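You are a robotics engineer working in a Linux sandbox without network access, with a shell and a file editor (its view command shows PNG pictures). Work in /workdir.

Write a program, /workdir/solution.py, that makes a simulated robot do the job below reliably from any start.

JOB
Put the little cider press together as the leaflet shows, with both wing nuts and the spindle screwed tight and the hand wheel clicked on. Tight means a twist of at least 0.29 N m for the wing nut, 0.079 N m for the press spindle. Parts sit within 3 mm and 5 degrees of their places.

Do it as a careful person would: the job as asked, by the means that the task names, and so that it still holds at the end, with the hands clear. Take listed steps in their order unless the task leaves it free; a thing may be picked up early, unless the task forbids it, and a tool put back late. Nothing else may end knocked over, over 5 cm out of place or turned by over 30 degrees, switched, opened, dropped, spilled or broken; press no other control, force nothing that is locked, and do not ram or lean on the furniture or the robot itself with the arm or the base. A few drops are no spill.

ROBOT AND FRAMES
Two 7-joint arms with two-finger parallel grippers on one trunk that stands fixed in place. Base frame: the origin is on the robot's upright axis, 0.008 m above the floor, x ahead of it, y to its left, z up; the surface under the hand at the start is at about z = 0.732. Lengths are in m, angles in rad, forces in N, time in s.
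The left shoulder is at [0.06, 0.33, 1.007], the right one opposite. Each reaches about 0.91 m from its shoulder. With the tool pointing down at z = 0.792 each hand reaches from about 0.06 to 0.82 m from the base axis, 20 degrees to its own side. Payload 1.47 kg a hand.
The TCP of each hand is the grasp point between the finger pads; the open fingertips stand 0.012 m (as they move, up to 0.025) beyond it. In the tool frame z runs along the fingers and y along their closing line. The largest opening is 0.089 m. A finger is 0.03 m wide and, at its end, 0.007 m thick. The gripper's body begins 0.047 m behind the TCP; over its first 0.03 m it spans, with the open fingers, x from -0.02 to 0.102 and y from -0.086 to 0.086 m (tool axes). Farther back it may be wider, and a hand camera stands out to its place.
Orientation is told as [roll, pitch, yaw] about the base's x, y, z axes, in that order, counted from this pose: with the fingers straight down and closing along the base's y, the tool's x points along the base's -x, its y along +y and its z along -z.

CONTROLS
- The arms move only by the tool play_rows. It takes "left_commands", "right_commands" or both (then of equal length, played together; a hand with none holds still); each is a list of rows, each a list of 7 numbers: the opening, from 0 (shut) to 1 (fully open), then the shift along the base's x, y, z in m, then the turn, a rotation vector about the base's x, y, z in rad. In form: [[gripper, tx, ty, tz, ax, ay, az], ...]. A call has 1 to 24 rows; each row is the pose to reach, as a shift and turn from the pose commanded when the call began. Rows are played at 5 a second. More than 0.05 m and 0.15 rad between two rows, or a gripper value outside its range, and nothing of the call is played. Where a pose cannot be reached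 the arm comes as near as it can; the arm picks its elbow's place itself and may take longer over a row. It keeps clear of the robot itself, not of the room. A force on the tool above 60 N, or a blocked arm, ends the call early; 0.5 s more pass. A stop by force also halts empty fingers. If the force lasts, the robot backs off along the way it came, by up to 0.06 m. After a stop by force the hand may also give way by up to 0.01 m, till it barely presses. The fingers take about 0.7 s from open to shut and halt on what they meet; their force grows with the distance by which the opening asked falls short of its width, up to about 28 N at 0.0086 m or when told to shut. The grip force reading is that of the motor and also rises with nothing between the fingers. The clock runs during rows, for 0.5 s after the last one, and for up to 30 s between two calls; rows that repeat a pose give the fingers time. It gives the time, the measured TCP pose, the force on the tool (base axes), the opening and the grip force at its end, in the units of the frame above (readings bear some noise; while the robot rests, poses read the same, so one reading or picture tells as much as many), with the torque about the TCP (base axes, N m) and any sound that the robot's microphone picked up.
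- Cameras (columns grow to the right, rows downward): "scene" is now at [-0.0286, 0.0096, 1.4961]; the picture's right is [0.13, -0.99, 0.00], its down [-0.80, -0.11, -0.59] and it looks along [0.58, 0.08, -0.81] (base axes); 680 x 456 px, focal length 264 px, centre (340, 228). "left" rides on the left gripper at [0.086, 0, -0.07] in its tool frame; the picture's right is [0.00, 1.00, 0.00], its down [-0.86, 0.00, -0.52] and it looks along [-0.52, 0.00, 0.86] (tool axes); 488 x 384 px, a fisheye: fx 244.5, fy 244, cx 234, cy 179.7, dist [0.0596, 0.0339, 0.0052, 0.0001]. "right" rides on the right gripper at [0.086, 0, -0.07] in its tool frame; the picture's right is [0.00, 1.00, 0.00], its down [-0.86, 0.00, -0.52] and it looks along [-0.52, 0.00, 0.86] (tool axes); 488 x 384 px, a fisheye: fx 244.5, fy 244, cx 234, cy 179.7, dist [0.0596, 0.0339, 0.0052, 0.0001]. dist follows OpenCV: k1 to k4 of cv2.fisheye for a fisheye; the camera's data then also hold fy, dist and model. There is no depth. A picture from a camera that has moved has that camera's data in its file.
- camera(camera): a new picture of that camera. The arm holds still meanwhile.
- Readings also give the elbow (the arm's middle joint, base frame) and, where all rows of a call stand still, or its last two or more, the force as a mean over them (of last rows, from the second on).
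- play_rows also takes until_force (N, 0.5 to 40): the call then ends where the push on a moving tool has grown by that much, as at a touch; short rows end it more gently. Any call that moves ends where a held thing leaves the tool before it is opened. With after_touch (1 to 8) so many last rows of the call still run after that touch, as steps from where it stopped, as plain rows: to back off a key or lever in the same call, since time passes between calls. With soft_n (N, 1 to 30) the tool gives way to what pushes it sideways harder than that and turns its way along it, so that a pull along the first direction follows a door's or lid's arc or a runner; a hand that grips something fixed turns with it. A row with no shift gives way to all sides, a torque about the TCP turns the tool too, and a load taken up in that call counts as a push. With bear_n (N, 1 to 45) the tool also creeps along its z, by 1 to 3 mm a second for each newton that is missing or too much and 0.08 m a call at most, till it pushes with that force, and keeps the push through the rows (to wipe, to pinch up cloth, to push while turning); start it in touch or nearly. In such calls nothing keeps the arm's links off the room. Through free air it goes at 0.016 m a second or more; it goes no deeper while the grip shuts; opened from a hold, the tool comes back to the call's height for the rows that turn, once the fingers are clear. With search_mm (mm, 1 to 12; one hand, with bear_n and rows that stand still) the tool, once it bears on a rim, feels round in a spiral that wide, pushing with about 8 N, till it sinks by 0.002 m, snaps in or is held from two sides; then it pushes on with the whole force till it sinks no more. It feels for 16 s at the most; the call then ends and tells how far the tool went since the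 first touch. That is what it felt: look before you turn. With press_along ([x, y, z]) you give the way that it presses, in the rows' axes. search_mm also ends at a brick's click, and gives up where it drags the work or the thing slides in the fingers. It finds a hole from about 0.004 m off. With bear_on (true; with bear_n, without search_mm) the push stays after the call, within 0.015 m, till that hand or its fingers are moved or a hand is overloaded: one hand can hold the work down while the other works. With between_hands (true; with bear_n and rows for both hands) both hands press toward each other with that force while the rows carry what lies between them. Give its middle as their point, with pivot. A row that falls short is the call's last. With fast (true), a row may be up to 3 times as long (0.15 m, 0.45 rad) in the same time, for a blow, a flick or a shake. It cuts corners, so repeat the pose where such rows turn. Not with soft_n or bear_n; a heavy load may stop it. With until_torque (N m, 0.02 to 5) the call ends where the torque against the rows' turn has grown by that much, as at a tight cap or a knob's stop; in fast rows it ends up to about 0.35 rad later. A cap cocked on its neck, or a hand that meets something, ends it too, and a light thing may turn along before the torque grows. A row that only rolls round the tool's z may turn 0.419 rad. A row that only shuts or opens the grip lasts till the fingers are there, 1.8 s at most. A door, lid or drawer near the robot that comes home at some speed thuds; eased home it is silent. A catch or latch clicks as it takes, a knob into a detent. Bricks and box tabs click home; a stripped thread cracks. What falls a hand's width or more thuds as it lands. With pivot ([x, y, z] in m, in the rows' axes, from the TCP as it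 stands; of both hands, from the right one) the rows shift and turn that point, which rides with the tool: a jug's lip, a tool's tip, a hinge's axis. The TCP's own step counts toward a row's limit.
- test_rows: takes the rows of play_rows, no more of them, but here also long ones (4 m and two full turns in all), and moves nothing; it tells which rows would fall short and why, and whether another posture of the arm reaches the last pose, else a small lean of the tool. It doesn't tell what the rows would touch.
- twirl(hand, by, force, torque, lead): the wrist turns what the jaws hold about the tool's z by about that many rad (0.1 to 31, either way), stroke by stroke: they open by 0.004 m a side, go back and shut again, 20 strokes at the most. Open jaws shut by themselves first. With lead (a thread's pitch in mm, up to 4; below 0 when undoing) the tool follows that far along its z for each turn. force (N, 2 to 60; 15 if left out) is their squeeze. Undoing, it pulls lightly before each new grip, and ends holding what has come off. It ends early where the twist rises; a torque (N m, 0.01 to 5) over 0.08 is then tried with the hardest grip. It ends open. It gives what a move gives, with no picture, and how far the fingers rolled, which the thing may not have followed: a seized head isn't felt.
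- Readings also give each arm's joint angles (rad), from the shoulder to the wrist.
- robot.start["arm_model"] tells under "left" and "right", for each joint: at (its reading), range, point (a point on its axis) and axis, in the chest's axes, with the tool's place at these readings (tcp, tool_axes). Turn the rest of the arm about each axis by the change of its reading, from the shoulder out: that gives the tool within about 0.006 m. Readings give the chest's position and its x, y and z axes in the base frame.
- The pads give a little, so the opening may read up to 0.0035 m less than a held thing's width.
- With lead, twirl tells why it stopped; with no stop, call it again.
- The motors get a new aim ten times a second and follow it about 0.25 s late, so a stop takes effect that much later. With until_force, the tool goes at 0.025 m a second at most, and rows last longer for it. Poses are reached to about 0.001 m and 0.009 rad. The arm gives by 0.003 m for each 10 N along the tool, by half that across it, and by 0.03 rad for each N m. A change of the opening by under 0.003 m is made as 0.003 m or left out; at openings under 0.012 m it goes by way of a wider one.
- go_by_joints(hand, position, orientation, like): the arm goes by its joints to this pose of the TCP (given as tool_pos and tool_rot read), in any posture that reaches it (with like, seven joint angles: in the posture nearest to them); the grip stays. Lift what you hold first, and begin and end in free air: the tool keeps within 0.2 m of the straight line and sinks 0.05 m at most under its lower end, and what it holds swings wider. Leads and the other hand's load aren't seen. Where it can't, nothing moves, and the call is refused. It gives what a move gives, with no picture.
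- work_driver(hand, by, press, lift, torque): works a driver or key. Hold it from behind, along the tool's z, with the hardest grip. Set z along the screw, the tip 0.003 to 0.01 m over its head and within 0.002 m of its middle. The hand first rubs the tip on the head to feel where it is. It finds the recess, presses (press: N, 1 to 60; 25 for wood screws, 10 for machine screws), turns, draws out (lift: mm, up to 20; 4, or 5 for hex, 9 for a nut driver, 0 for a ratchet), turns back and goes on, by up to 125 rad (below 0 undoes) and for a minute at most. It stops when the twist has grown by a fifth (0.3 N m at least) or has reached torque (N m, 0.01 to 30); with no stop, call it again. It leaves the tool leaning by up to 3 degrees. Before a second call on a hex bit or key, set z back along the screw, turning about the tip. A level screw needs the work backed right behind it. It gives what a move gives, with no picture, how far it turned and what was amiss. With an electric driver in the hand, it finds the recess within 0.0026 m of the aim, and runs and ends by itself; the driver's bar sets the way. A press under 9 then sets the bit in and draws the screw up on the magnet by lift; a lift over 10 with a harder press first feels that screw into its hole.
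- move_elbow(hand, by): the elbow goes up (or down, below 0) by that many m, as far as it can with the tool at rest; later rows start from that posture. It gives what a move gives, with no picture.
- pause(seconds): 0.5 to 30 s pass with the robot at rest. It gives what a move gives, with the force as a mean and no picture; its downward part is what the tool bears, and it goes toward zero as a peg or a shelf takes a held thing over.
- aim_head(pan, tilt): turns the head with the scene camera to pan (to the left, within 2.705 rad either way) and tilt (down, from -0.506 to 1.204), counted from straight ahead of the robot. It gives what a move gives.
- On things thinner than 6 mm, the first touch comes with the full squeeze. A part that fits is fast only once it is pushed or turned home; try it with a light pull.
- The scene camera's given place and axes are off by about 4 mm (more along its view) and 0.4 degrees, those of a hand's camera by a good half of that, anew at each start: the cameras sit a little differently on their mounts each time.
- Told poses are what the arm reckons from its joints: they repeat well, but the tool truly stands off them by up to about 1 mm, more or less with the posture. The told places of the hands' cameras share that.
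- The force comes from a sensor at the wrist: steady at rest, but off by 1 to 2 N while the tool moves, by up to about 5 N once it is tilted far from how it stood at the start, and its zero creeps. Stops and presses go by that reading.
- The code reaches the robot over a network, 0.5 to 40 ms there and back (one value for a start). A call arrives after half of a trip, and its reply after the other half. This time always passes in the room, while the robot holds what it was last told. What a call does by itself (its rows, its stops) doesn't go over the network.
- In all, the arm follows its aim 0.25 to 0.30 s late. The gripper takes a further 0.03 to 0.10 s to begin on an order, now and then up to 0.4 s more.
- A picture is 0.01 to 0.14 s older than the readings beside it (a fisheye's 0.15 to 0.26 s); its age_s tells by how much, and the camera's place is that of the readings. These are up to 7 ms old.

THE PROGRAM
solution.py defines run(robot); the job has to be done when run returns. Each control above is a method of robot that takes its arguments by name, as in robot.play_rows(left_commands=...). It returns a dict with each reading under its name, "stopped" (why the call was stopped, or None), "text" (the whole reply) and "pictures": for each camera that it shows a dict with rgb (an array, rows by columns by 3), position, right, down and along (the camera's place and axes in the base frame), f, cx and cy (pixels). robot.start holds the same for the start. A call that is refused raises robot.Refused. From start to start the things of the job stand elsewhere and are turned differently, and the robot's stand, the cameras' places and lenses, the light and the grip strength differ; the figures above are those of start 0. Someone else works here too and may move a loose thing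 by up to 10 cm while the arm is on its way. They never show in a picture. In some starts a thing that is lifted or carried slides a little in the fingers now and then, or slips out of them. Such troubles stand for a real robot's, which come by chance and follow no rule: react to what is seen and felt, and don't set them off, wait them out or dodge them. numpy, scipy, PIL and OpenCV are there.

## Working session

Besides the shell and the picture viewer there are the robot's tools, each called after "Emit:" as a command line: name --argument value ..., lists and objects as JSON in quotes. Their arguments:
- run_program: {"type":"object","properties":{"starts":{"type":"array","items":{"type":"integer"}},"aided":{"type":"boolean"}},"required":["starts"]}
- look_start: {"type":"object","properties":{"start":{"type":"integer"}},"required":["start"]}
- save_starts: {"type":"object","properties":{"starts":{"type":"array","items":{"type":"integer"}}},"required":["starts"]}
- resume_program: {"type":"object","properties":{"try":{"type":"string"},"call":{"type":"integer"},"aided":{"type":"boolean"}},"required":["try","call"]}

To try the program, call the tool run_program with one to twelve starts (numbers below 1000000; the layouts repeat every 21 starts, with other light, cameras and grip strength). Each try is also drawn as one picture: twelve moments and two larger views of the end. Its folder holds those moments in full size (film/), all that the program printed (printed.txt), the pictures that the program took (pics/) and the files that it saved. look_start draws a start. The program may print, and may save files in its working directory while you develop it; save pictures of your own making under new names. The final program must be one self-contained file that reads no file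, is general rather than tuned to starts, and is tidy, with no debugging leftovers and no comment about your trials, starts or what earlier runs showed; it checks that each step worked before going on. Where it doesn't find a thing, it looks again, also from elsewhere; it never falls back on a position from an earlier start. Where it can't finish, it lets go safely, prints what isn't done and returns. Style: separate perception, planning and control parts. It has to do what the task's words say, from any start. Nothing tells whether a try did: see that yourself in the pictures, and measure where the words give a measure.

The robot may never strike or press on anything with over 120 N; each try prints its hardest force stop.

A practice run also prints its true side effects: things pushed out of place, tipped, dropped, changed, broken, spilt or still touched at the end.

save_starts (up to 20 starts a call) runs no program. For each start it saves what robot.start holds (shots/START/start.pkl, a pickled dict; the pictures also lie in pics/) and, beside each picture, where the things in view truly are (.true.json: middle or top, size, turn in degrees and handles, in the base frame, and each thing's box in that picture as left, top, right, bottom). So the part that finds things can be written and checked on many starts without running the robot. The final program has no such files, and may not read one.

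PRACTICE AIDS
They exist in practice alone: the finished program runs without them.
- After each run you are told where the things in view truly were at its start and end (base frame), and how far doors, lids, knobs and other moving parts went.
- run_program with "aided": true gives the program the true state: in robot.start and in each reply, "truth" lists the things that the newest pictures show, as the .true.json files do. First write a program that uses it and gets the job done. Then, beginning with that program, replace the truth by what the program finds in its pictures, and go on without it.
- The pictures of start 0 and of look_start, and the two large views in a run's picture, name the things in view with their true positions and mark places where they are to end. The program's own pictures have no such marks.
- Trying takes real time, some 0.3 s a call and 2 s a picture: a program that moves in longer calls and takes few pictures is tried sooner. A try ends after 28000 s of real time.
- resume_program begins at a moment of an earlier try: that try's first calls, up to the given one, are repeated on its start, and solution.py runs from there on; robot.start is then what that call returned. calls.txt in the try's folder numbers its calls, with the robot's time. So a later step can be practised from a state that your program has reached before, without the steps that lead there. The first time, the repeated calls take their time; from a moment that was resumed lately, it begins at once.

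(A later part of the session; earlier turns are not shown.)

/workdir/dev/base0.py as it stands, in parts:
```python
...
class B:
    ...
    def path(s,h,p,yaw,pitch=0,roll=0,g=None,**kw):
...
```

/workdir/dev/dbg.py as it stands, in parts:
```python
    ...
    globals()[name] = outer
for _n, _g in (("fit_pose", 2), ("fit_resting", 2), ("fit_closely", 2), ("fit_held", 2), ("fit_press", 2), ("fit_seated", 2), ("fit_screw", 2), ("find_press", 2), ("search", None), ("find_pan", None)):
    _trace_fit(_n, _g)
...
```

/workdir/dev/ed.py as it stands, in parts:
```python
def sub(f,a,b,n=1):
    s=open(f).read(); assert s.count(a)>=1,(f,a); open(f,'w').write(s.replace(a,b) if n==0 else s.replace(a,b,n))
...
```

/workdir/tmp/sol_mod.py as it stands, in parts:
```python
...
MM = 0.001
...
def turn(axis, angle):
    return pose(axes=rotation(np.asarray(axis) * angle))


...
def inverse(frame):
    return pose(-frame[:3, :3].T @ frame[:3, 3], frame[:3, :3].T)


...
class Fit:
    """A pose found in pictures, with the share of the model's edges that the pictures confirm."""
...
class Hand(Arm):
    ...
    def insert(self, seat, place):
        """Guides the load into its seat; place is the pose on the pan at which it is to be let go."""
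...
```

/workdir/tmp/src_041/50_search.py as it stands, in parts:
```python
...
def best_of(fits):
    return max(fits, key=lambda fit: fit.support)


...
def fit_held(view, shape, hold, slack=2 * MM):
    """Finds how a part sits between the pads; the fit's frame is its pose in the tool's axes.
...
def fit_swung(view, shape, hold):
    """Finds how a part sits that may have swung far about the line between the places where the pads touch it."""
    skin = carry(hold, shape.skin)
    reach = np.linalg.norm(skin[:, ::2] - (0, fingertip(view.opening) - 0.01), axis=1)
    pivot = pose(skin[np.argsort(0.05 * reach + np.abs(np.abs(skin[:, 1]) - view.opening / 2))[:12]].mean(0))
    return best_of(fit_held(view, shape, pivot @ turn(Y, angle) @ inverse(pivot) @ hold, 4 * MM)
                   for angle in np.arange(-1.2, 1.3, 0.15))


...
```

```bash
cd /workdir && sed -n 1,141p src/30_models.py; cat src/62_routes.py | sed -n 1,60p
```

```text
# ======================================================================================
# Models of the hand and of the parts
# ======================================================================================

FULL_OPENING = 0.089


def fingertip(opening):
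    """How far the fingertips stand beyond the TCP; they swing out on an arc as the hand shuts."""
    return -0.0303 + math.sqrt(0.055 ** 2 - (opening / 2 - 0.009) ** 2)


def hand_boxes(opening):
    """Boxes (low corner, high corner) in the tool frame that cover the hand; the pads come first."""
    half, tip = opening / 2, fingertip(opening)
    knuckle = 0.056 + 0.72 * half
    finger = [((-0.015, half, tip - 0.044), (0.015, half + 0.007, tip)),
              ((-0.009, half + 0.007, tip - 0.044), (0.009, half + 0.014, tip - 0.009)),
              ((-0.014, half + 0.002, tip - 0.06), (0.014, half + 0.02, tip - 0.038)),
              ((-0.013, half + 0.006, tip - 0.08), (0.013, knuckle, tip - 0.052))]
    boxes = []
    for (x0, y0, z0), (x1, y1, z1) in finger:
        boxes += [((x0, y0, z0), (x1, y1, z1)), ((x0, -y1, z0), (x1, -y0, z1))]
    boxes += [((-0.022, -0.05, -0.062), (0.022, 0.05, -0.046)),
              ((-0.029, -0.053, -0.1), (0.029, 0.053, -0.062)),
              ((-0.04, -0.053, -0.18), (0.04, 0.053, -0.1)),
              ((-0.059, -0.018, -0.152), (-0.03, 0.018, -0.098)),
              ((-0.05, -0.05, -0.29), (0.05, 0.05, -0.18)),
              ((0.03, -0.008, -0.13), (0.085, 0.008, -0.085)),
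              ((0.072, -0.014, -0.102), (0.111, 0.014, -0.062))]
    return np.array(boxes)


@functools.lru_cache(maxsize=64)
def hand_shape(opening):
    """The hand as something that hides a part of its own camera's picture."""
    shape = Shape()
    for low, high in hand_boxes(opening)[:10]:
        shape.solid(rectangle(*(high - low)[:2], *(high + low)[:2] / 2), low[2], high[2])
    return shape


def finger_outline(opening):
    """The edges of the open fingers that their own camera sees against the table."""
    half, tip, shape = opening / 2, fingertip(opening), Shape(1.5 * MM)
    for side in (-1, 1):
        shape.line((0.015, side * (half + 0.0073), tip - 0.014), (0.015, side * (half + 0.0073), tip - 0.003))
        shape.line((0.015, side * (half + 0.002), tip - 0.0015), (0.015, side * (half + 0.0065), tip - 0.0015), count=4)
        shape.line((-0.011, side * (half + 0.00085), tip), (0.011, side * (half + 0.00085), tip))
        shape.line((-0.015, side * (half + 0.00036), tip - 0.032), (-0.015, side * (half + 0.00036), tip - 0.005))
    return shape


# The pan's origin is on the table under its middle, and its x runs through both posts.
PAN_RADIUS, SPOUT_REACH, PAN_FLOOR, RING_TOP = 0.125, 0.149, 0.030, 0.046
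SLOT_RADIUS, POST_OFFSET, SHOULDER, POST_TOP = 0.066, 0.104, 0.182, 0.212
SLOTS = [turn(Z, PI / 12 + k * PI / 6) @ shift(SLOT_RADIUS, 0, PAN_FLOOR) for k in range(12)]


def pan_shape():
    shape, segment = Shape(7 * MM), Shape(4 * MM)
    segment.loop(rectangle(0.0099, 0.0261), 0.0154)
    for x in (-0.01, 0.01):
        segment.line((x, -0.013, 0.0154), (x, 0.013, 0.0154))
    for slot in SLOTS:
        shape.join(segment, slot)
    shape.circle(PAN_RADIUS, 0.0447).circle(0.1203, 0.0447)
    shape.spacing = 4 * MM
    for x in (-POST_OFFSET, POST_OFFSET):
        shape.cylinder(0.0079, 0.06, SHOULDER, x, foot=False).solid(polygon(0.012, 8) + (x, 0), PAN_FLOOR, 0.06)
        shape.cylinder(0.004, SHOULDER + 0.002, POST_TOP - 0.004, x, foot=False, top=False)
        shape.bulk(polygon(0.004, 8) + (x, 0), SHOULDER, POST_TOP)
    shape.bulk(polygon(PAN_RADIUS, 24), 0, PAN_FLOOR).bulk(rectangle(0.012, 2 * SPOUT_REACH), 0, PAN_FLOOR)
    return shape.ring(0.056, 0.076, 0, RING_TOP).ring(0.12, PAN_RADIUS, 0, RING_TOP)


def nut_shape():
    """Origin in the middle of the underside, z along the thread, x through both wings."""
    wing = np.array([(8.7, 2.4), (17.0, 3.7), (23.2, 14.3), (22.2, 23.1), (13.8, 23.2), (8.3, 13.9)]) * MM
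    shape = Shape(1.6 * MM).cylinder(0.009, 0, NUT_HUB)
    for angle in (0, PI):
        shape.join(Shape(1.6 * MM).prism(wing, -0.002, 0.002), turn(Z, angle) @ turn(X, PI / 2))
    return shape


def spindle_shape():
    """Origin under the collar, z toward the peg that takes the wheel."""
    shape = Shape(1.6 * MM).cylinder(COLLAR_RADIUS, 0, COLLAR_HEIGHT)
    shape.cylinder(0.0044, COLLAR_HEIGHT, PEG_TOP, foot=False)
    return shape.cylinder(0.0047, -THREAD_LENGTH, 0, top=False)


def beam_shape():
    shape = Shape(4 * MM).prism(rectangle(0.24, BEAM_WIDTH), 0, BEAM_HEIGHT)
    shape.spacing = 2 * MM
    shape.circle(0.0063, BEAM_HEIGHT)
    return shape.circle(0.0048, BEAM_HEIGHT, -POST_OFFSET).circle(0.0048, BEAM_HEIGHT, POST_OFFSET)


def board_shape():
    """The wooden board with the block in which the spindle can stand; origin under the block's hole."""
    shape = Shape(5 * MM).prism(rectangle(0.15, 0.12, -0.045, -0.030), 0, BOARD_HEIGHT, foot=False)
    shape.spacing = 3 * MM
    return shape.prism(rectangle(0.05, 0.05), BOARD_HEIGHT, BLOCK_TOP).circle(0.0063, BLOCK_TOP)


def leaflet_shape():
    """The leaflet on its stand; origin under the middle of its lower edge, x toward its back."""
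    half, depth, low, high = 0.2105, 0.151, 0.004, 0.266
    corners = [(0, -half, low), (0, half, low), (depth, half, high), (depth, -half, high)]
    shape = Shape(8 * MM)
    for start, end in zip(corners, corners[1:] + corners[:1]):
        shape.line(start, end)
    for share in np.arange(30) / 30:
        shape.bulk(rectangle(0.3, 2 * half, 0.15 + share * depth), 0, low + (share + 1 / 30) * (high - low))
    return shape


STAVE_THICKNESS, STAVE_WIDTH, STAVE_LENGTH = 0.010, 0.026, 0.100
HOOP_RADIUS, HOOP_INSIDE, HOOP_HEIGHT = 0.0765, 0.062, 0.020
DISC_RADIUS, PLATE_HEIGHT, RAM_HEIGHT = 0.0536, 0.020, 0.118
BEAM_WIDTH, BEAM_HEIGHT = 0.030, 0.017
NUT_HUB, NUT_SPAN = 0.0124, 0.0464
COLLAR_RADIUS, COLLAR_HEIGHT, PEG_TOP, THREAD_LENGTH = 0.0143, 0.016, 0.030, 0.031
WHEEL_RADIUS, WHEEL_HEIGHT, WHEEL_HUB = 0.0275, 0.016, 0.0198
BOARD_HEIGHT, BLOCK_TOP = 0.0085, 0.046

PAN, NUT, SPINDLE, BEAM, BOARD = pan_shape(), nut_shape(), spindle_shape(), beam_shape(), board_shape()
LEAFLET = leaflet_shape()
RACK = Shape(5 * MM).prism(rectangle(0.252, 0.1), 0, 0.03)
POCKETS = [shift(0.042 * (column - 2.5), 0.028 * row, 0.01) for column in range(6) for row in (-1, 1)]
STAVE = Shape(3 * MM).prism(rectangle(STAVE_THICKNESS, STAVE_WIDTH), 0, STAVE_LENGTH)
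FULL_RACK = functools.reduce(lambda shape, pocket: shape.join(STAVE, pocket), POCKETS, Shape().join(RACK))
HOOP = Shape(4 * MM).tube(HOOP_INSIDE, HOOP_RADIUS, 0, HOOP_HEIGHT)
PLATE = (Shape(4 * MM).circle(DISC_RADIUS, 0.005).solid(polygon(DISC_RADIUS, 16), 0, 0.005)
         .join(Shape().cylinder(0.008, 0.005, PLATE_HEIGHT)))
RAM = (Shape(3.5 * MM).cylinder(DISC_RADIUS, 0, 0.0184).cylinder(0.0194, 0.0184, 0.0237)
       .cylinder(0.0125, 0.0237, RAM_HEIGHT, foot=False))
WHEEL = Shape().cylinder(WHEEL_RADIUS, 0, WHEEL_HEIGHT).circle(0.0215, WHEEL_HEIGHT).circle(0.012, WHEEL_HUB)


class Relief:
    """A height map of the things on the table, to keep the hand and its load clear of them."""

    CELL, CORNER, SIZE = 1.5 * MM, np.array([0.1, -0.8]), (660, 1140)
    MARGINS = np.array([0, 1.5, 3, 4.5, 7.5, 12, 18]) * MM

    def __init__(self, table, placed):
        self.table = table
        heights = np.full(self.SIZE, table, np.float32)
        upright, sloping = [], []
        for shape, frame in placed:
            (upright if frame[2, 2] > 0.99 else sloping).extend(carry(frame, hull) for hull in shape.hulls)
        for hull in sorted(upright, key=lambda points: points[:, 2].max()):
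            cells = np.round((hull[:, :2] - self.CORNER) / self.CELL * 16).astype(np.int32)
            cv2.fillConvexPoly(heights, cv2.convexHull(cells[:, ::-1].copy()), float(hull[:, 2].max()), shift=4)
        for hull in sloping:
            np.maximum.at(heights.ravel(), *self._roof(hull))
        kernels = itertools.cycle(cv2.getStructuringElement(kind, (3, 3)) for kind in (cv2.MORPH_RECT, cv2.MORPH_CROSS))
        layers = [heights]
        for steps in np.round(np.diff(self.MARGINS) / self.CELL).astype(int):
            for _ in range(steps):
                heights = cv2.dilate(heights, next(kernels))
            layers.append(heights)
        self.layers = np.array(layers).reshape(len(layers), -1)

    def _cells(self, places):
        cells = np.clip(np.round((places[..., :2] - self.CORNER) / self.CELL).astype(int), 0, np.array(self.SIZE) - 1)
        return cells[..., 0] * self.SIZE[1] + cells[..., 1]

    def _roof(self, hull):
        """The cells under a convex body, and the height of its upper side over each."""
        faces, (low, high) = ConvexHull(hull).equations, (hull.min(0), hull.max(0))
        first = np.floor((low[:2] - self.CORNER) / self.CELL) * self.CELL + self.CORNER
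        places = np.array(list(itertools.product(*(np.arange(a, b + self.CELL, self.CELL) for a, b in zip(first, high)))))
        slack = self.CELL / 2 * np.linalg.norm(faces[:, :2], axis=1) - places @ faces[:, :2].T - faces[:, 3]
        bounds, upward = slack / np.maximum(np.abs(faces[:, 2]), 1e-6), faces[:, 2] > 0
        roof, floor = bounds[:, upward].min(1), -bounds[:, ~upward].min(1)
        return self._cells(places[roof > floor]), np.minimum(roof[roof > floor], high[2])

    def heights(self, places):
        return self.layers[0, self._cells(places)]

    def room(self, poses, points, headroom=0.5 * MM):
        """For each pose the sideways gap between its points and all they don't clear; negative on a hit."""
        poses = np.asarray(poses, np.float32)
        places = points.astype(np.float32) @ poses[:, :3, :3].transpose(0, 2, 1) + poses[:, None, :3, 3]
        cells, heights = self._cells(places), places[..., 2] - headroom
        which, point = np.nonzero(heights < self.layers[-1][cells])
        passed = np.full(len(poses), len(self.MARGINS))
        np.minimum.at(passed, which, np.sum(heights[which, point] >= self.layers[:, cells[which, point]], axis=0))
        return np.concatenate([[-1.0], self.MARGINS])[passed]


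@functools.lru_cache(maxsize=64)
def hand_points(opening):
    """Points all over the hand, in the tool frame; they lie closest on the fingers."""
    points = []
    for index, (low, high) in enumerate(hand_boxes(opening)):
        spacing = 6 * MM if index < 8 else 11 * MM if low[2] > -0.2 else 25 * MM
        axes = [np.linspace(a, b, math.ceil((b - a) / spacing) + 1) for a, b in zip(low, high)]
```

```bash
cd /workdir && python3 - <<'E'
import sys; sys.path.insert(0,'dev')
from ed import *
sub('src/50_search.py','''    """Finds how a part sits that may have swung far about the line between the places where the pads touch it."""
''','''    """Finds how a part sits that may have swung far about the line between the places where the pads touch it.

    A pose in which little of the part is in sight counts for less.
    """
''')
sub('src/50_search.py','''    return best_of(fit_held(view, shape, pivot @ turn(Y, angle) @ inverse(pivot) @ hold, 4 * MM)
                   for angle in np.arange(-1.2, 1.3, 0.15))
''','''    fits = [fit_held(view, shape, pivot @ turn(Y, angle) @ inverse(pivot) @ hold, 4 * MM)
            for angle in np.arange(-1.2, 1.3, 0.15)]
    return best_of(Fit(fit.frame, fit.support * min(1, fit.count / 70), fit.count) for fit in fits)
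''')
sub('dev/dbg.py','("fit_held", 2),','("fit_held", 2), ("fit_swung", 2),')
E
python3 dev/build.py dev/dbg.py
```

```text
(no output)
```

Emit:
run_program --starts '[105,106,107,108,109,110,111,112,113,126,127,128]' --aided true

```text
start 105: the program ran to its end; ended at 1949 s after 955 calls; force stops 0; side effects: none; picture: runs/042_start105/film.png
truly, at the start (base frame, m): press pan middle [0.57, 0.1, 0.838], turned -85.0 degrees; oak stave middle [0.651, 0.557, 0.792], turned -95.0 degrees; oak stave middle [0.707, 0.552, 0.792], turned -95.0 degrees; oak stave middle [0.647, 0.515, 0.792], turned -95.0 degrees; oak stave middle [0.703, 0.51, 0.792], turned -95.0 degrees; oak stave middle [0.644, 0.473, 0.792], turned -95.0 degrees; oak stave middle [0.699, 0.468, 0.792], turned -95.0 degrees; oak stave middle [0.64, 0.432, 0.792], turned -95.0 degrees; oak stave middle [0.696, 0.426, 0.792], turned -95.0 degrees; oak stave middle [0.636, 0.39, 0.792], turned -95.0 degrees; oak stave middle [0.692, 0.385, 0.792], turned -95.0 degrees; oak stave middle [0.632, 0.348, 0.792], turned -95.0 degrees; oak stave middle [0.688, 0.343, 0.792], turned -95.0 degrees; drain plate middle [0.441, 0.566, 0.742], turned 25.0 degrees; basket hoop middle [0.328, 0.343, 0.742], turned 34.0 degrees; press ram middle [0.634, -0.101, 0.791], turned -87.0 degrees
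truly, at the end (base frame, m): press pan middle [0.502, 0.074, 0.838], turned -87.0 degrees; oak stave middle [0.469, 0.026, 0.812], turned -132.0 degrees; oak stave middle [0.577, 0.061, 0.812], turned 168.0 degrees; oak stave middle [0.464, 0.119, 0.812], turned 139.0 degrees; oak stave middle [0.451, 0.054, 0.812], turned -162.0 degrees; oak stave middle [0.533, 0.012, 0.812], turned -72.0 degrees; oak stave middle [0.576, 0.095, 0.812], turned -161.0 degrees; oak stave middle [0.5, 0.01, 0.812], turned -102.0 degrees; oak stave middle [0.448, 0.089, 0.812], turned -11.0 degrees; oak stave middle [0.526, 0.139, 0.812], turned -102.0 degrees; oak stave middle [0.562, 0.031, 0.812], turned -42.0 degrees; oak stave middle [0.492, 0.137, 0.812], turned -72.0 degrees; oak stave middle [0.557, 0.124, 0.812], turned -131.0 degrees; basket hoop middle [0.513, 0.075, 0.854], turned 23.0 degrees; press ram middle [0.511, 0.076, 0.827], turned -83.0 degrees; press crossbar middle [0.514, 0.074, 0.921], turned 93.0 degrees
icking the wheel on t=1926 real=2300
   #948 lower 3N left -1.5 dxy [ 0.2 -0.2] F [-1.1 -0.2 -0.1]
   #951 r ! heard: snap
The cider press is put together.
FINAL [] 12 hoop [ -0.4  -0.5 122. ] 0 ram [-1.5 -2.4 95. ] 0 crossbar [  0.6   0.5 189. ] 0
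..........................................................................................................................................................................................................................................................................................................................................................................................................................................................................................................................................................................................................................................................................................................................................................................................................................................................................................................................................................................................................................................................................................................................................................................................................................................................................................................................................................................................................................................................................................................................................................................................................................................................................................................................................................................................................................................................................................................................................................................................................................................................................................................................................................................................................................................................................................................................................

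start 106: the program ran to its end; ended at 1769 s after 844 calls; force stops 0; side effects: none; picture: runs/042_start106/film.png
truly, at the start (base frame, m): press pan middle [0.608, 0.007, 0.842], turned -87.0 degrees; oak stave middle [0.661, 0.412, 0.796], turned -82.0 degrees; oak stave middle [0.716, 0.42, 0.796], turned -82.0 degrees; oak stave middle [0.667, 0.371, 0.796], turned -82.0 degrees; oak stave middle [0.722, 0.379, 0.796], turned -82.0 degrees; oak stave middle [0.673, 0.329, 0.796], turned -82.0 degrees; oak stave middle [0.728, 0.337, 0.796], turned -82.0 degrees; oak stave middle [0.679, 0.288, 0.796], turned -82.0 degrees; oak stave middle [0.734, 0.296, 0.796], turned -82.0 degrees; oak stave middle [0.685, 0.246, 0.796], turned -82.0 degrees; oak stave middle [0.74, 0.254, 0.796], turned -82.0 degrees; oak stave middle [0.691, 0.204, 0.796], turned -82.0 degrees; oak stave middle [0.746, 0.212, 0.796], turned -82.0 degrees; drain plate middle [0.493, 0.432, 0.746], turned 124.0 degrees; basket hoop middle [0.541, 0.261, 0.746], turned -85.0 degrees; press ram middle [0.635, -0.191, 0.795], turned -93.0 degrees
truly, at the end (base frame, m): press pan middle [0.499, 0.02, 0.842], turned -85.0 degrees; oak stave middle [0.488, 0.083, 0.816], turned -70.0 degrees; oak stave middle [0.467, -0.03, 0.816], turned -130.0 degrees; oak stave middle [0.522, 0.086, 0.816], turned -100.0 degrees; oak stave middle [0.561, -0.022, 0.816], turned -40.0 degrees; oak stave middle [0.499, -0.044, 0.816], turned -100.0 degrees; oak stave middle [0.445, 0.032, 0.816], turned -10.0 degrees; oak stave middle [0.533, -0.041, 0.816], turned -70.0 degrees; oak stave middle [0.572, 0.043, 0.816], turned 20.0 degrees; oak stave middle [0.46, 0.063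, 0.816], turned -40.0 degrees; oak stave middle [0.448, -0.002, 0.816], turned -160.0 degrees; oak stave middle [0.553, 0.07, 0.816], turned -130.0 degrees; oak stave middle [0.575, 0.009, 0.816], turned -10.0 degrees; drain plate middle [0.511, 0.021, 0.776], turned 129.0 degrees; basket hoop middle [0.51, 0.02, 0.858], turned -95.0 degrees; press ram middle [0.51, 0.02, 0.831], turned -89.0 degrees
l on t=1745 real=2369
   #836 elbow r 0.06
   #838 lower 3N left -0.7 dxy [ 0.3 -0.1] F [-0.4 -0.3  0.8]
   #840 r ! heard: snap
The cider press is put together.
FINAL [] 12 plate [ 0.   0.5 40. ] 0 hoop [  1.   -0.5 122. ] 0 ram [ 1.  -0.5 95. ] 0
..................................................................................................................................................................................................................................................................................................................................................................................................................................................................................................................................................................................................................................................................................................................................................................................................................................................................................................................................................................................................................................................................................................................................................................................................................................................................................................................................................................................................................................................................................................................................................................................................................................................................................................................................................................................................................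........................................................................................................................................................................................................................................................................................................................................................................................................................................................................................................................

start 107: the program ran to its end; ended at 2033 s after 988 calls; force stops 1, the hardest at 60 N; side effects: none; picture: runs/042_start107/film.png
truly, at the start (base frame, m): press pan middle [0.628, 0.007, 0.848], turned -83.0 degrees; oak stave middle [0.672, 0.403, 0.802], turned -85.0 degrees; oak stave middle [0.727, 0.407, 0.802], turned -85.0 degrees; oak stave middle [0.675, 0.361, 0.802], turned -85.0 degrees; oak stave middle [0.731, 0.365, 0.802], turned -85.0 degrees; oak stave middle [0.679, 0.319, 0.802], turned -85.0 degrees; oak stave middle [0.734, 0.324, 0.802], turned -85.0 degrees; oak stave middle [0.682, 0.277, 0.802], turned -85.0 degrees; oak stave middle [0.738, 0.282, 0.802], turned -85.0 degrees; oak stave middle [0.685, 0.235, 0.802], turned -85.0 degrees; oak stave middle [0.741, 0.24, 0.802], turned -85.0 degrees; oak stave middle [0.689, 0.193, 0.802], turned -85.0 degrees; oak stave middle [0.745, 0.198, 0.802], turned -85.0 degrees; drain plate middle [0.456, 0.429, 0.752], turned 179.0 degrees; basket hoop middle [0.502, 0.236, 0.752], turned 83.0 degrees; press ram middle [0.674, -0.19, 0.801], turned -177.0 degrees
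truly, at the end (base frame, m): press pan middle [0.496, 0.018, 0.848], turned -81.0 degrees; oak stave middle [0.56, -0.019, 0.822], turned -36.0 degrees; oak stave middle [0.481, 0.08, 0.822], turned -66.0 degrees; oak stave middle [0.469, -0.033, 0.822], turned -126.0 degrees; oak stave middle [0.501, -0.045, 0.822], turned -96.0 degrees; oak stave middle [0.442, 0.027, 0.822], turned -6.0 degrees; oak stave middle [0.534, -0.04, 0.822], turned -66.0 degrees; oak stave middle [0.567, 0.047, 0.822], turned -156.0 degrees; oak stave middle [0.454, 0.059, 0.822], turned 144.0 degrees; oak stave middle [0.447, -0.006, 0.822], turned -156.0 degrees; oak stave middle [0.546, 0.074, 0.822], turned -126.0 degrees; oak stave middle [0.573, 0.014, 0.822], turned 174.0 degrees; drain plate middle [0.507, 0.021, 0.782], turned 143.0 degrees; basket hoop middle [0.508, 0.02, 0.864], turned 77.0 degrees; press ram middle [0.506, 0.021, 0.837], turned -168.0 degrees; press crossbar middle [0.507, 0.019, 0.931], turned -81.0 degrees
 #979 clicking the wheel on t=2010 real=2337
   #981 lower 3N left -0.2 dxy [0.2 0.4] F [ 0.1 -0.4  0.6]
   #984 r ! heard: snap
The cider press is put together.
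FINAL [] 12 plate [-1.2 -0.2 40. ] 0 hoop [ -0.1   0.7 122. ] 0 ram [-1.4 -1.2 95. ] 0
..........................................................................................................................................................................................................................................................................................................................................................................................................................................................................................................................................................................................................................................................................................................................................................................................................................................................................................................................................................................................................................................................................................................................................................................................................................................................................................................................................................................................................................................................................................................................................................................................................................................................................................................................................................................................................................................................................................................................................................................................................................................................................................................................................................................................................................................................................................................................................

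start 108: the program ran to its end; ended at 1918 s after 929 calls; force stops 0; side effects: none; picture: runs/042_start108/film.png
truly, at the start (base frame, m): press pan middle [0.632, -0.021, 0.851], turned -85.0 degrees; oak stave middle [0.661, 0.362, 0.805], turned -83.0 degrees; oak stave middle [0.716, 0.369, 0.805], turned -83.0 degrees; oak stave middle [0.666, 0.32, 0.805], turned -83.0 degrees; oak stave middle [0.721, 0.327, 0.805], turned -83.0 degrees; oak stave middle [0.671, 0.278, 0.805], turned -83.0 degrees; oak stave middle [0.727, 0.286, 0.805], turned -83.0 degrees; oak stave middle [0.676, 0.237, 0.805], turned -83.0 degrees; oak stave middle [0.732, 0.244, 0.805], turned -83.0 degrees; oak stave middle [0.682, 0.195, 0.805], turned -83.0 degrees; oak stave middle [0.737, 0.202, 0.805], turned -83.0 degrees; oak stave middle [0.687, 0.153, 0.805], turned -83.0 degrees; oak stave middle [0.743, 0.161, 0.805], turned -83.0 degrees; drain plate middle [0.501, 0.4, 0.755], turned 27.0 degrees; basket hoop middle [0.536, 0.203, 0.755], turned -90.0 degrees; press ram middle [0.728, -0.227, 0.804], turned -91.0 degrees
truly, at the end (base frame, m): press pan middle [0.515, -0.007, 0.851], turned -83.0 degrees; oak stave middle [0.501, 0.056, 0.825], turned -68.0 degrees; oak stave middle [0.485, -0.057, 0.825], turned -128.0 degrees; oak stave middle [0.535, 0.06, 0.825], turned -98.0 degrees; oak stave middle [0.578, -0.045, 0.825], turned -38.0 degrees; oak stave middle [0.517, -0.071, 0.825], turned -98.0 degrees; oak stave middle [0.46, 0.004, 0.825], turned -8.0 degrees; oak stave middle [0.551, -0.066, 0.825], turned -68.0 degrees; oak stave middle [0.587, 0.02, 0.825], turned -158.0 degrees; oak stave middle [0.474, 0.035,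 0.825], turned 142.0 degrees; oak stave middle [0.465, -0.03, 0.825], turned -158.0 degrees; oak stave middle [0.567, 0.047, 0.825], turned -128.0 degrees; oak stave middle [0.592, -0.014, 0.825], turned -8.0 degrees; drain plate middle [0.526, -0.006, 0.785], turned 34.0 degrees; basket hoop middle [0.526, -0.006, 0.867], turned -92.0 degrees; press ram middle [0.526, -0.005, 0.84], turned -91.0 degrees
 #923 clicking the wheel on t=1903 real=2378
   #925 lower 3N left -0.8 dxy [0.7 0.3] F [-0.3 -0.2  1. ]
   #926 r ! heard: snap
The cider press is put together.
FINAL [] 12 plate [ 0.3 -0.5 40. ] 0 hoop [  0.3  -0.5 122. ] 0 ram [-0.6 -0.3 95. ] 0
..............................................................................................................................................................................................................................................................................................................................................................................................................................................................................................................................................................................................................................................................................................................................................................................................................................................................................................................................................................................................................................................................................................................................................................................................................................................................................................................................................................................................................................................................................................................................................................................................................................................................................................................................................................................................................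............................................................................................................................................................................................................................................................................................................................................................................................................................................................................................................................

start 109: the program ran to its end; ended at 2029 s after 993 calls; force stops 0; side effects: none; picture: runs/042_start109/film.png
truly, at the start (base frame, m): press pan middle [0.639, 0.069, 0.849], turned -90.0 degrees; oak stave middle [0.63, 0.466, 0.803], turned -70.0 degrees; oak stave middle [0.683, 0.485, 0.803], turned -70.0 degrees; oak stave middle [0.645, 0.426, 0.803], turned -70.0 degrees; oak stave middle [0.697, 0.445, 0.803], turned -70.0 degrees; oak stave middle [0.659, 0.387, 0.803], turned -70.0 degrees; oak stave middle [0.711, 0.406, 0.803], turned -70.0 degrees; oak stave middle [0.673, 0.347, 0.803], turned -70.0 degrees; oak stave middle [0.726, 0.366, 0.803], turned -70.0 degrees; oak stave middle [0.687, 0.308, 0.803], turned -70.0 degrees; oak stave middle [0.74, 0.327, 0.803], turned -70.0 degrees; oak stave middle [0.701, 0.268, 0.803], turned -70.0 degrees; oak stave middle [0.754, 0.287, 0.803], turned -70.0 degrees; drain plate middle [0.403, 0.537, 0.753], turned -102.0 degrees; basket hoop middle [0.495, 0.36, 0.753], turned 105.0 degrees; press ram middle [0.622, -0.158, 0.802], turned -93.0 degrees
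truly, at the end (base frame, m): press pan middle [0.464, 0.045, 0.849], turned -89.0 degrees; oak stave middle [0.457, 0.109, 0.823], turned -74.0 degrees; oak stave middle [0.522, 0.093, 0.823], turned -134.0 degrees; oak stave middle [0.492, 0.109, 0.823], turned -104.0 degrees; oak stave middle [0.524, -0.001, 0.823], turned -44.0 degrees; oak stave middle [0.461, -0.019, 0.823], turned -104.0 degrees; oak stave middle [0.412, 0.06, 0.823], turned -14.0 degrees; oak stave middle [0.495, -0.018, 0.823], turned -73.0 degrees; oak stave middle [0.539, 0.064, 0.823], turned 16.0 degrees; oak stave middle [0.428, 0.09, 0.823], turned -44.0 degrees; oak stave middle [0.413, 0.027, 0.823], turned -164.0 degrees; oak stave middle [0.431, -0.003, 0.823], turned -134.0 degrees; oak stave middle [0.54, 0.03, 0.823], turned -14.0 degrees; basket hoop middle [0.476, 0.046, 0.865], turned 91.0 degrees; press ram middle [0.475, 0.045, 0.838], turned -95.0 degrees; press crossbar middle [0.476, 0.044, 0.932], turned -89.0 degrees
icking the wheel on t=2010 real=2365
   #988 lower 3N left -1.0 dxy [-0.1  0.1] F [ 0.5 -0.2  0.3]
   #990 r ! heard: snap
The cider press is put together.
FINAL [] 12 hoop [ -0.8   0.5 122. ] 0 ram [ 0.2 -0.5 95. ] 0 crossbar [  1.2   0.5 189. ] 0
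..........................................................................................................................................................................................................................................................................................................................................................................................................................................................................................................................................................................................................................................................................................................................................................................................................................................................................................................................................................................................................................................................................................................................................................................................................................................................................................................................................................................................................................................................................................................................................................................................................................................................................................................................................................................................................................................................................................................................................................................................................................................................................................................................................................................................................................................................................................................................................

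start 110: the program ran to its end; ended at 1894 s after 938 calls; force stops 0; side effects: none; picture: runs/042_start110/film.png
truly, at the start (base frame, m): press pan middle [0.653, 0.019, 0.84], turned -82.0 degrees; oak stave middle [0.629, 0.418, 0.794], turned -67.0 degrees; oak stave middle [0.681, 0.44, 0.794], turned -67.0 degrees; oak stave middle [0.646, 0.379, 0.794], turned -67.0 degrees; oak stave middle [0.697, 0.401, 0.794], turned -67.0 degrees; oak stave middle [0.662, 0.34, 0.794], turned -67.0 degrees; oak stave middle [0.714, 0.362, 0.794], turned -67.0 degrees; oak stave middle [0.678, 0.302, 0.794], turned -67.0 degrees; oak stave middle [0.73, 0.323, 0.794], turned -67.0 degrees; oak stave middle [0.695, 0.263, 0.794], turned -67.0 degrees; oak stave middle [0.746, 0.285, 0.794], turned -67.0 degrees; oak stave middle [0.711, 0.224, 0.794], turned -67.0 degrees; oak stave middle [0.762, 0.246, 0.794], turned -67.0 degrees; drain plate middle [0.361, 0.418, 0.744], turned 26.0 degrees; basket hoop middle [0.393, 0.194, 0.744], turned 97.0 degrees; press ram middle [0.717, -0.175, 0.793], turned -80.0 degrees
truly, at the end (base frame, m): press pan middle [0.543, 0.038, 0.84], turned -82.0 degrees; oak stave middle [0.529, 0.101, 0.814], turned -67.0 degrees; oak stave middle [0.501, 0.08, 0.814], turned -37.0 degrees; oak stave middle [0.563, 0.105, 0.814], turned -97.0 degrees; oak stave middle [0.514, -0.012, 0.814], turned -127.0 degrees; oak stave middle [0.546, -0.025, 0.814], turned -98.0 degrees; oak stave middle [0.607, 0.0, 0.814], turned -37.0 degrees; oak stave middle [0.58, -0.021, 0.814], turned -67.0 degrees; oak stave middle [0.615, 0.066, 0.814], turned 22.0 degrees; oak stave middle [0.595, 0.092, 0.814],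 turned -127.0 degrees; oak stave middle [0.493, 0.014, 0.814], turned -157.0 degrees; oak stave middle [0.489, 0.049, 0.814], turned -7.0 degrees; oak stave middle [0.62, 0.031, 0.814], turned -7.0 degrees; drain plate middle [0.555, 0.04, 0.774], turned -11.0 degrees; basket hoop middle [0.555, 0.04, 0.856], turned 91.0 degrees; press ram middle [0.555, 0.039, 0.829], turned -73.0 degrees
4 real=2456
   #933 lower 3N left -1.6 dxy [ 0.2 -0.1] F [-0.7  0.5 -0.1]
   #935 r ! heard: snap
The cider press is put together.
FINAL [] 11 plate [-0.3  0.7 40. ] 0 hoop [ -0.3   0.7 122. ] 0 ram [ 0.7  0.5 95. ] 0 crossbar [ -0.3   0.7 189. ] 0
.............................................................................................................................................................................................................................................................................................................................................................................................................................................................................................................................................................................................................................................................................................................................................................................................................................................................................................................................................................................................................................................................................................................................................................................................................................................................................................................................................................................................................................................................................................................................................................................................................................................................................................................................................................................................................................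.............................................................................................................................................................................................................................................................................................................................................................................................................................................................................................................

start 111: the program ran to its end; ended at 1857 s after 900 calls; force stops 0; side effects: none; picture: runs/042_start111/film.png
truly, at the start (base frame, m): press pan middle [0.577, 0.092, 0.841], turned -93.0 degrees; oak stave middle [0.732, 0.463, 0.795], turned -97.0 degrees; oak stave middle [0.787, 0.456, 0.795], turned -97.0 degrees; oak stave middle [0.727, 0.422, 0.795], turned -97.0 degrees; oak stave middle [0.782, 0.415, 0.795], turned -97.0 degrees; oak stave middle [0.721, 0.38, 0.795], turned -97.0 degrees; oak stave middle [0.777, 0.373, 0.795], turned -97.0 degrees; oak stave middle [0.716, 0.338, 0.795], turned -97.0 degrees; oak stave middle [0.771, 0.331, 0.795], turned -97.0 degrees; oak stave middle [0.711, 0.297, 0.795], turned -97.0 degrees; oak stave middle [0.766, 0.29, 0.795], turned -97.0 degrees; oak stave middle [0.705, 0.255, 0.795], turned -97.0 degrees; oak stave middle [0.761, 0.248, 0.795], turned -97.0 degrees; drain plate middle [0.625, 0.574, 0.745], turned -79.0 degrees; basket hoop middle [0.497, 0.341, 0.745], turned -111.0 degrees; press ram middle [0.596, -0.128, 0.794], turned -87.0 degrees
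truly, at the end (base frame, m): press pan middle [0.482, 0.033, 0.841], turned -93.0 degrees; oak stave middle [0.542, 0.076, 0.815], turned -138.0 degrees; oak stave middle [0.556, 0.012, 0.815], turned -18.0 degrees; oak stave middle [0.449, 0.081, 0.815], turned 133.0 degrees; oak stave middle [0.428, 0.019, 0.815], turned -168.0 degrees; oak stave middle [0.507, -0.032, 0.815], turned 102.0 degrees; oak stave middle [0.558, 0.045, 0.815], turned -168.0 degrees; oak stave middle [0.473, -0.031, 0.815], turned -109.0 degrees; oak stave middle [0.43, 0.053, 0.815], turned -18.0 degrees; oak stave middle [0.514, 0.095, 0.815], turned -108.0 degrees; oak stave middle [0.537, -0.017, 0.815], turned -48.0 degrees; oak stave middle [0.48, 0.097, 0.815], turned -78.0 degrees; oak stave middle [0.445, -0.012, 0.815], turned -138.0 degrees; drain plate middle [0.493, 0.032, 0.775], turned -82.0 degrees; basket hoop middle [0.493, 0.032, 0.857], turned -8.0 degrees; press ram middle [0.493, 0.033, 0.83], turned -91.0 degrees
835 real=2170
   #893 lower 3N left -1.3 dxy [0.3 0.6] F [ 0.3 -0.7  0.3]
   #896 r ! heard: snap
The cider press is put together.
FINAL [] 11 plate [ 0.4 -0.5 40. ] 0 hoop [  0.4  -0.5 122. ] 0 ram [-0.6 -0.5 95. ] 0 crossbar [  0.4  -0.5 189. ] 0
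..........................................................................................................................................................................................................................................................................................................................................................................................................................................................................................................................................................................................................................................................................................................................................................................................................................................................................................................................................................................................................................................................................................................................................................................................................................................................................................................................................................................................................................................................................................................................................................................................................................................................................................................................................................................................................................................................................................................................................................................................................................................................................................................................................................................................................................................................................................................................................

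start 112: the program ran to its end; ended at 1887 s after 917 calls; force stops 0; side effects: none; picture: runs/042_start112/film.png
truly, at the start (base frame, m): press pan middle [0.601, 0.14, 0.848], turned -87.0 degrees; oak stave middle [0.68, 0.531, 0.802], turned -96.0 degrees; oak stave middle [0.735, 0.525, 0.802], turned -96.0 degrees; oak stave middle [0.675, 0.489, 0.802], turned -96.0 degrees; oak stave middle [0.731, 0.483, 0.802], turned -96.0 degrees; oak stave middle [0.67, 0.448, 0.802], turned -96.0 degrees; oak stave middle [0.726, 0.442, 0.802], turned -96.0 degrees; oak stave middle [0.666, 0.406, 0.802], turned -96.0 degrees; oak stave middle [0.721, 0.4, 0.802], turned -96.0 degrees; oak stave middle [0.661, 0.364, 0.802], turned -96.0 degrees; oak stave middle [0.717, 0.358, 0.802], turned -96.0 degrees; oak stave middle [0.656, 0.323, 0.802], turned -96.0 degrees; oak stave middle [0.712, 0.316, 0.802], turned -96.0 degrees; drain plate middle [0.522, 0.624, 0.752], turned -9.0 degrees; basket hoop middle [0.497, 0.401, 0.752], turned -55.0 degrees; press ram middle [0.634, -0.059, 0.801], turned -92.0 degrees
truly, at the end (base frame, m): press pan middle [0.432, 0.078, 0.848], turned -90.0 degrees; oak stave middle [0.491, 0.125, 0.822], turned -134.0 degrees; oak stave middle [0.508, 0.061, 0.822], turned -15.0 degrees; oak stave middle [0.396, 0.124, 0.822], turned 135.0 degrees; oak stave middle [0.38, 0.061, 0.822], turned -165.0 degrees; oak stave middle [0.462, 0.014, 0.822], turned -75.0 degrees; oak stave middle [0.508, 0.096, 0.822], turned 15.0 degrees; oak stave middle [0.428, 0.014, 0.822], turned -105.0 degrees; oak stave middle [0.38, 0.095, 0.822], turned -15.0 degrees; oak stave middle [0.461, 0.142, 0.822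], turned -105.0 degrees; oak stave middle [0.491, 0.032, 0.822], turned -44.0 degrees; oak stave middle [0.427, 0.141, 0.822], turned -75.0 degrees; oak stave middle [0.397, 0.031, 0.822], turned -135.0 degrees; drain plate middle [0.444, 0.078, 0.782], turned -9.0 degrees; basket hoop middle [0.444, 0.077, 0.864], turned -69.0 degrees; press ram middle [0.443, 0.078, 0.837], turned -91.0 degrees
 #907 clicking the wheel on t=1861 real=2295
   #909 lower 3N left -1.0 dxy [0.3 0.1] F [ 1.6 -0.5  0.1]
   #913 r ! heard: snap
The cider press is put together.
FINAL [] 12 plate [ 0.   0.5 40. ] 0 hoop [  1.    0.5 122. ] 0 ram [ 0.  -0.5 95. ] 0
......................................................................................................................................................................................................................................................................................................................................................................................................................................................................................................................................................................................................................................................................................................................................................................................................................................................................................................................................................................................................................................................................................................................................................................................................................................................................................................................................................................................................................................................................................................................................................................................................................................................................................................................................................................................................................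....................................................................................................................................................................................................................................................................................................................................................................................................................................................................................................................

start 113: the program ran to its end; ended at 1836 s after 916 calls; force stops 0; side effects: none; picture: runs/042_start113/film.png
truly, at the start (base frame, m): press pan middle [0.509, -0.037, 0.851], turned 86.0 degrees; oak stave middle [0.706, 0.342, 0.805], turned -97.0 degrees; oak stave middle [0.761, 0.336, 0.805], turned -97.0 degrees; oak stave middle [0.701, 0.301, 0.805], turned -97.0 degrees; oak stave middle [0.756, 0.294, 0.805], turned -97.0 degrees; oak stave middle [0.696, 0.259, 0.805], turned -97.0 degrees; oak stave middle [0.752, 0.252, 0.805], turned -97.0 degrees; oak stave middle [0.691, 0.217, 0.805], turned -97.0 degrees; oak stave middle [0.747, 0.211, 0.805], turned -97.0 degrees; oak stave middle [0.686, 0.175, 0.805], turned -97.0 degrees; oak stave middle [0.742, 0.169, 0.805], turned -97.0 degrees; oak stave middle [0.682, 0.134, 0.805], turned -97.0 degrees; oak stave middle [0.737, 0.127, 0.805], turned -97.0 degrees; drain plate middle [0.435, 0.396, 0.755], turned -81.0 degrees; basket hoop middle [0.526, 0.204, 0.755], turned -92.0 degrees; press ram middle [0.609, -0.243, 0.804], turned -93.0 degrees
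truly, at the end (base frame, m): press pan middle [0.509, -0.038, 0.851], turned 86.0 degrees; oak stave middle [0.454, 0.012, 0.825], turned 131.0 degrees; oak stave middle [0.433, -0.05, 0.825], turned -169.0 degrees; oak stave middle [0.476, -0.099, 0.825], turned -109.0 degrees; oak stave middle [0.435, -0.016, 0.825], turned -19.0 degrees; oak stave middle [0.484, 0.027, 0.825], turned -79.0 degrees; oak stave middle [0.448, -0.08, 0.825], turned -138.0 degrees; oak stave middle [0.518, 0.025, 0.825], turned -108.0 degrees; oak stave middle [0.541, -0.086, 0.825], turned -48.0 degrees; oak stave middle [0.511, -0.101, 0.825], turned 101.0 degrees; oak stave middle [0.562, -0.024, 0.825], turned 12.0 degrees; oak stave middle [0.547, 0.007, 0.825], turned -139.0 degrees; oak stave middle [0.56, -0.058, 0.825], turned -19.0 degrees; drain plate middle [0.498, -0.038, 0.785], turned -85.0 degrees; basket hoop middle [0.497, -0.037, 0.867], turned -80.0 degrees; press ram middle [0.497, -0.036, 0.84], turned -97.0 degrees
 #909 clicking the wheel on t=1819 real=2265
   #911 lower 3N left -0.9 dxy [0.2 0.2] F [ 0.3  0.7 -0.1]
   #913 r ! heard: snap
The cider press is put together.
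FINAL [] 12 plate [-0.8 -0.5 40. ] 0 hoop [  0.2   0.5 122. ] 0 ram [ 1.2  0.6 95. ] 0
..........................................................................................................................................................................................................................................................................................................................................................................................................................................................................................................................................................................................................................................................................................................................................................................................................................................................................................................................................................................................................................................................................................................................................................................................................................................................................................................................................................................................................................................................................................................................................................................................................................................................................................................................................................................................................................................................................................................................................................................................................................................................................................................................................................................................................................................................................................................................................

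start 126: the program ran to its end; ended at 1875 s after 943 calls; force stops 0; side effects: none; picture: runs/042_start126/film.png
truly, at the start (base frame, m): press pan middle [0.57, 0.1, 0.838], turned -85.0 degrees; oak stave middle [0.651, 0.557, 0.792], turned -95.0 degrees; oak stave middle [0.707, 0.552, 0.792], turned -95.0 degrees; oak stave middle [0.647, 0.515, 0.792], turned -95.0 degrees; oak stave middle [0.703, 0.51, 0.792], turned -95.0 degrees; oak stave middle [0.644, 0.473, 0.792], turned -95.0 degrees; oak stave middle [0.699, 0.468, 0.792], turned -95.0 degrees; oak stave middle [0.64, 0.432, 0.792], turned -95.0 degrees; oak stave middle [0.696, 0.426, 0.792], turned -95.0 degrees; oak stave middle [0.636, 0.39, 0.792], turned -95.0 degrees; oak stave middle [0.692, 0.385, 0.792], turned -95.0 degrees; oak stave middle [0.632, 0.348, 0.792], turned -95.0 degrees; oak stave middle [0.688, 0.343, 0.792], turned -95.0 degrees; drain plate middle [0.441, 0.566, 0.742], turned 25.0 degrees; basket hoop middle [0.328, 0.343, 0.742], turned 34.0 degrees; press ram middle [0.634, -0.101, 0.791], turned -87.0 degrees
truly, at the end (base frame, m): press pan middle [0.479, 0.087, 0.838], turned -85.0 degrees; oak stave middle [0.448, 0.036, 0.812], turned -130.0 degrees; oak stave middle [0.555, 0.077, 0.812], turned -10.0 degrees; oak stave middle [0.44, 0.129, 0.812], turned 141.0 degrees; oak stave middle [0.429, 0.064, 0.812], turned -160.0 degrees; oak stave middle [0.513, 0.026, 0.812], turned -70.0 degrees; oak stave middle [0.552, 0.11, 0.812], turned -160.0 degrees; oak stave middle [0.479, 0.022, 0.812], turned -100.0 degrees; oak stave middle [0.426, 0.099, 0.812], turned -9.0 degrees; oak stave middle [0.501, 0.153, 0.812],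 turned -99.0 degrees; oak stave middle [0.541, 0.046, 0.812], turned -40.0 degrees; oak stave middle [0.468, 0.149, 0.812], turned -70.0 degrees; oak stave middle [0.532, 0.138, 0.812], turned -130.0 degrees; basket hoop middle [0.49, 0.087, 0.854], turned 25.0 degrees; press ram middle [0.489, 0.088, 0.827], turned -81.0 degrees; press crossbar middle [0.491, 0.089, 0.921], turned 95.0 degrees
clicking the wheel on t=1850 real=2343
   #935 lower 3N left -0.4 dxy [0.6 0.4] F [ 0.8 -0.5  0.8]
   #939 r ! heard: snap
The cider press is put together.
FINAL [] 12 hoop [  1.   -0.5 122. ] 0 ram [-0.1 -1.5 95. ] 0 crossbar [ -0.9   0.6 189. ] 0
........................................................................................................................................................................................................................................................................................................................................................................................................................................................................................................................................................................................................................................................................................................................................................................................................................................................................................................................................................................................................................................................................................................................................................................................................................................................................................................................................................................................................................................................................................................................................................................................................................................................................................................................................................................................................................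..................................................................................................................................................................................................................................................................................................................................................................................................................................................................................................................

start 127: the program ran to its end; ended at 1932 s after 981 calls; force stops 0; side effects: none; picture: runs/042_start127/film.png
truly, at the start (base frame, m): press pan middle [0.608, 0.008, 0.842], turned -87.0 degrees; oak stave middle [0.661, 0.412, 0.796], turned -82.0 degrees; oak stave middle [0.716, 0.42, 0.796], turned -82.0 degrees; oak stave middle [0.667, 0.371, 0.796], turned -82.0 degrees; oak stave middle [0.722, 0.379, 0.796], turned -82.0 degrees; oak stave middle [0.673, 0.329, 0.796], turned -82.0 degrees; oak stave middle [0.728, 0.337, 0.796], turned -82.0 degrees; oak stave middle [0.679, 0.288, 0.796], turned -82.0 degrees; oak stave middle [0.734, 0.296, 0.796], turned -82.0 degrees; oak stave middle [0.685, 0.246, 0.796], turned -82.0 degrees; oak stave middle [0.74, 0.254, 0.796], turned -82.0 degrees; oak stave middle [0.69, 0.205, 0.796], turned -82.0 degrees; oak stave middle [0.746, 0.212, 0.796], turned -82.0 degrees; drain plate middle [0.493, 0.432, 0.746], turned 124.0 degrees; basket hoop middle [0.541, 0.261, 0.746], turned -85.0 degrees; press ram middle [0.635, -0.191, 0.795], turned -93.0 degrees
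truly, at the end (base frame, m): press pan middle [0.493, 0.016, 0.842], turned -88.0 degrees; oak stave middle [0.485, 0.079, 0.816], turned -73.0 degrees; oak stave middle [0.46, -0.032, 0.816], turned -133.0 degrees; oak stave middle [0.52, 0.08, 0.816], turned -103.0 degrees; oak stave middle [0.554, -0.028, 0.816], turned -43.0 degrees; oak stave middle [0.49, -0.048, 0.816], turned -103.0 degrees; oak stave middle [0.44, 0.031, 0.816], turned -13.0 degrees; oak stave middle [0.525, -0.046, 0.816], turned -73.0 degrees; oak stave middle [0.568, 0.036, 0.816], turned 17.0 degrees; oak stave middle [0.457, 0.061, 0.816], turned -43.0 degrees; oak stave middle [0.441, -0.003, 0.816], turned -163.0 degrees; oak stave middle [0.55, 0.064, 0.816], turned -133.0 degrees; oak stave middle [0.57, 0.002, 0.816], turned -13.0 degrees; drain plate middle [0.504, 0.016, 0.776], turned 126.0 degrees; basket hoop middle [0.505, 0.016, 0.858], turned -97.0 degrees; press ram middle [0.505, 0.016, 0.831], turned -91.0 degrees
eel on t=1911 real=2369
   #974 elbow r 0.04
   #976 lower 3N left -1.4 dxy [0.2 0.4] F [-0.6  0.1  0.2]
   #977 r ! heard: snap
The cider press is put together.
FINAL [] 12 plate [ 0.4 -0.5 40. ] 0 hoop [  0.4   0.5 122. ] 0 ram [ 0.4  0.5 95. ] 0
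..........................................................................................................................................................................................................................................................................................................................................................................................................................................................................................................................................................................................................................................................................................................................................................................................................................................................................................................................................................................................................................................................................................................................................................................................................................................................................................................................................................................................................................................................................................................................................................................................................................................................................................................................................................................................................................................................................................................................................................................................................................................................................................................................................................................................................................................................................................................................................

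start 128: the program ran to its end; ended at 2006 s after 964 calls; force stops 0; side effects: none; picture: runs/042_start128/film.png
truly, at the start (base frame, m): press pan middle [0.628, 0.007, 0.848], turned -83.0 degrees; oak stave middle [0.672, 0.403, 0.802], turned -85.0 degrees; oak stave middle [0.727, 0.407, 0.802], turned -85.0 degrees; oak stave middle [0.675, 0.361, 0.802], turned -85.0 degrees; oak stave middle [0.731, 0.365, 0.802], turned -85.0 degrees; oak stave middle [0.679, 0.319, 0.802], turned -85.0 degrees; oak stave middle [0.734, 0.324, 0.802], turned -85.0 degrees; oak stave middle [0.682, 0.277, 0.802], turned -85.0 degrees; oak stave middle [0.738, 0.282, 0.802], turned -85.0 degrees; oak stave middle [0.685, 0.235, 0.802], turned -85.0 degrees; oak stave middle [0.741, 0.24, 0.802], turned -85.0 degrees; oak stave middle [0.689, 0.193, 0.802], turned -85.0 degrees; oak stave middle [0.745, 0.198, 0.802], turned -85.0 degrees; drain plate middle [0.456, 0.429, 0.752], turned 179.0 degrees; basket hoop middle [0.502, 0.236, 0.752], turned 83.0 degrees; press ram middle [0.674, -0.19, 0.801], turned -177.0 degrees
truly, at the end (base frame, m): press pan middle [0.493, 0.01, 0.848], turned -79.0 degrees; oak stave middle [0.51, 0.078, 0.822], turned -94.0 degrees; oak stave middle [0.559, -0.025, 0.822], turned -34.0 degrees; oak stave middle [0.476, 0.071, 0.822], turned -64.0 degrees; oak stave middle [0.467, -0.042, 0.822], turned -124.0 degrees; oak stave middle [0.499, -0.054, 0.822], turned -94.0 degrees; oak stave middle [0.438, 0.017, 0.822], turned -4.0 degrees; oak stave middle [0.533, -0.048, 0.822], turned -64.0 degrees; oak stave middle [0.564, 0.041, 0.822], turned -154.0 degrees; oak stave middle [0.45, 0.05, 0.822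], turned 146.0 degrees; oak stave middle [0.445, -0.016, 0.822], turned -154.0 degrees; oak stave middle [0.542, 0.066, 0.822], turned -124.0 degrees; oak stave middle [0.57, 0.008, 0.822], turned 176.0 degrees; drain plate middle [0.504, 0.013, 0.782], turned 142.0 degrees; basket hoop middle [0.504, 0.012, 0.864], turned 79.0 degrees; press ram middle [0.504, 0.013, 0.837], turned -166.0 degrees
= #958 clicking the wheel on t=1991 real=2496
   #960 lower 3N left -1.2 dxy [ 0.4 -0. ] F [0.2 0.3 1.7]
   #961 r ! heard: snap
The cider press is put together.
FINAL [] 12 plate [-0.8 -0.1 40. ] 0 hoop [  0.1  -0.3 122. ] 0 ram [-0.8 -0.1 95. ] 0
.....................................................................................................................................................................................................................................................................................................................................................................................................................................................................................................................................................................................................................................................................................................................................................................................................................................................................................................................................................................................................................................................................................................................................................................................................................................................................................................................................................................................................................................................................................................................................................................................................................................................................................................................................................................................................................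.....................................................................................................................................................................................................................................................................................................................................................................................................................................................................................................................
```

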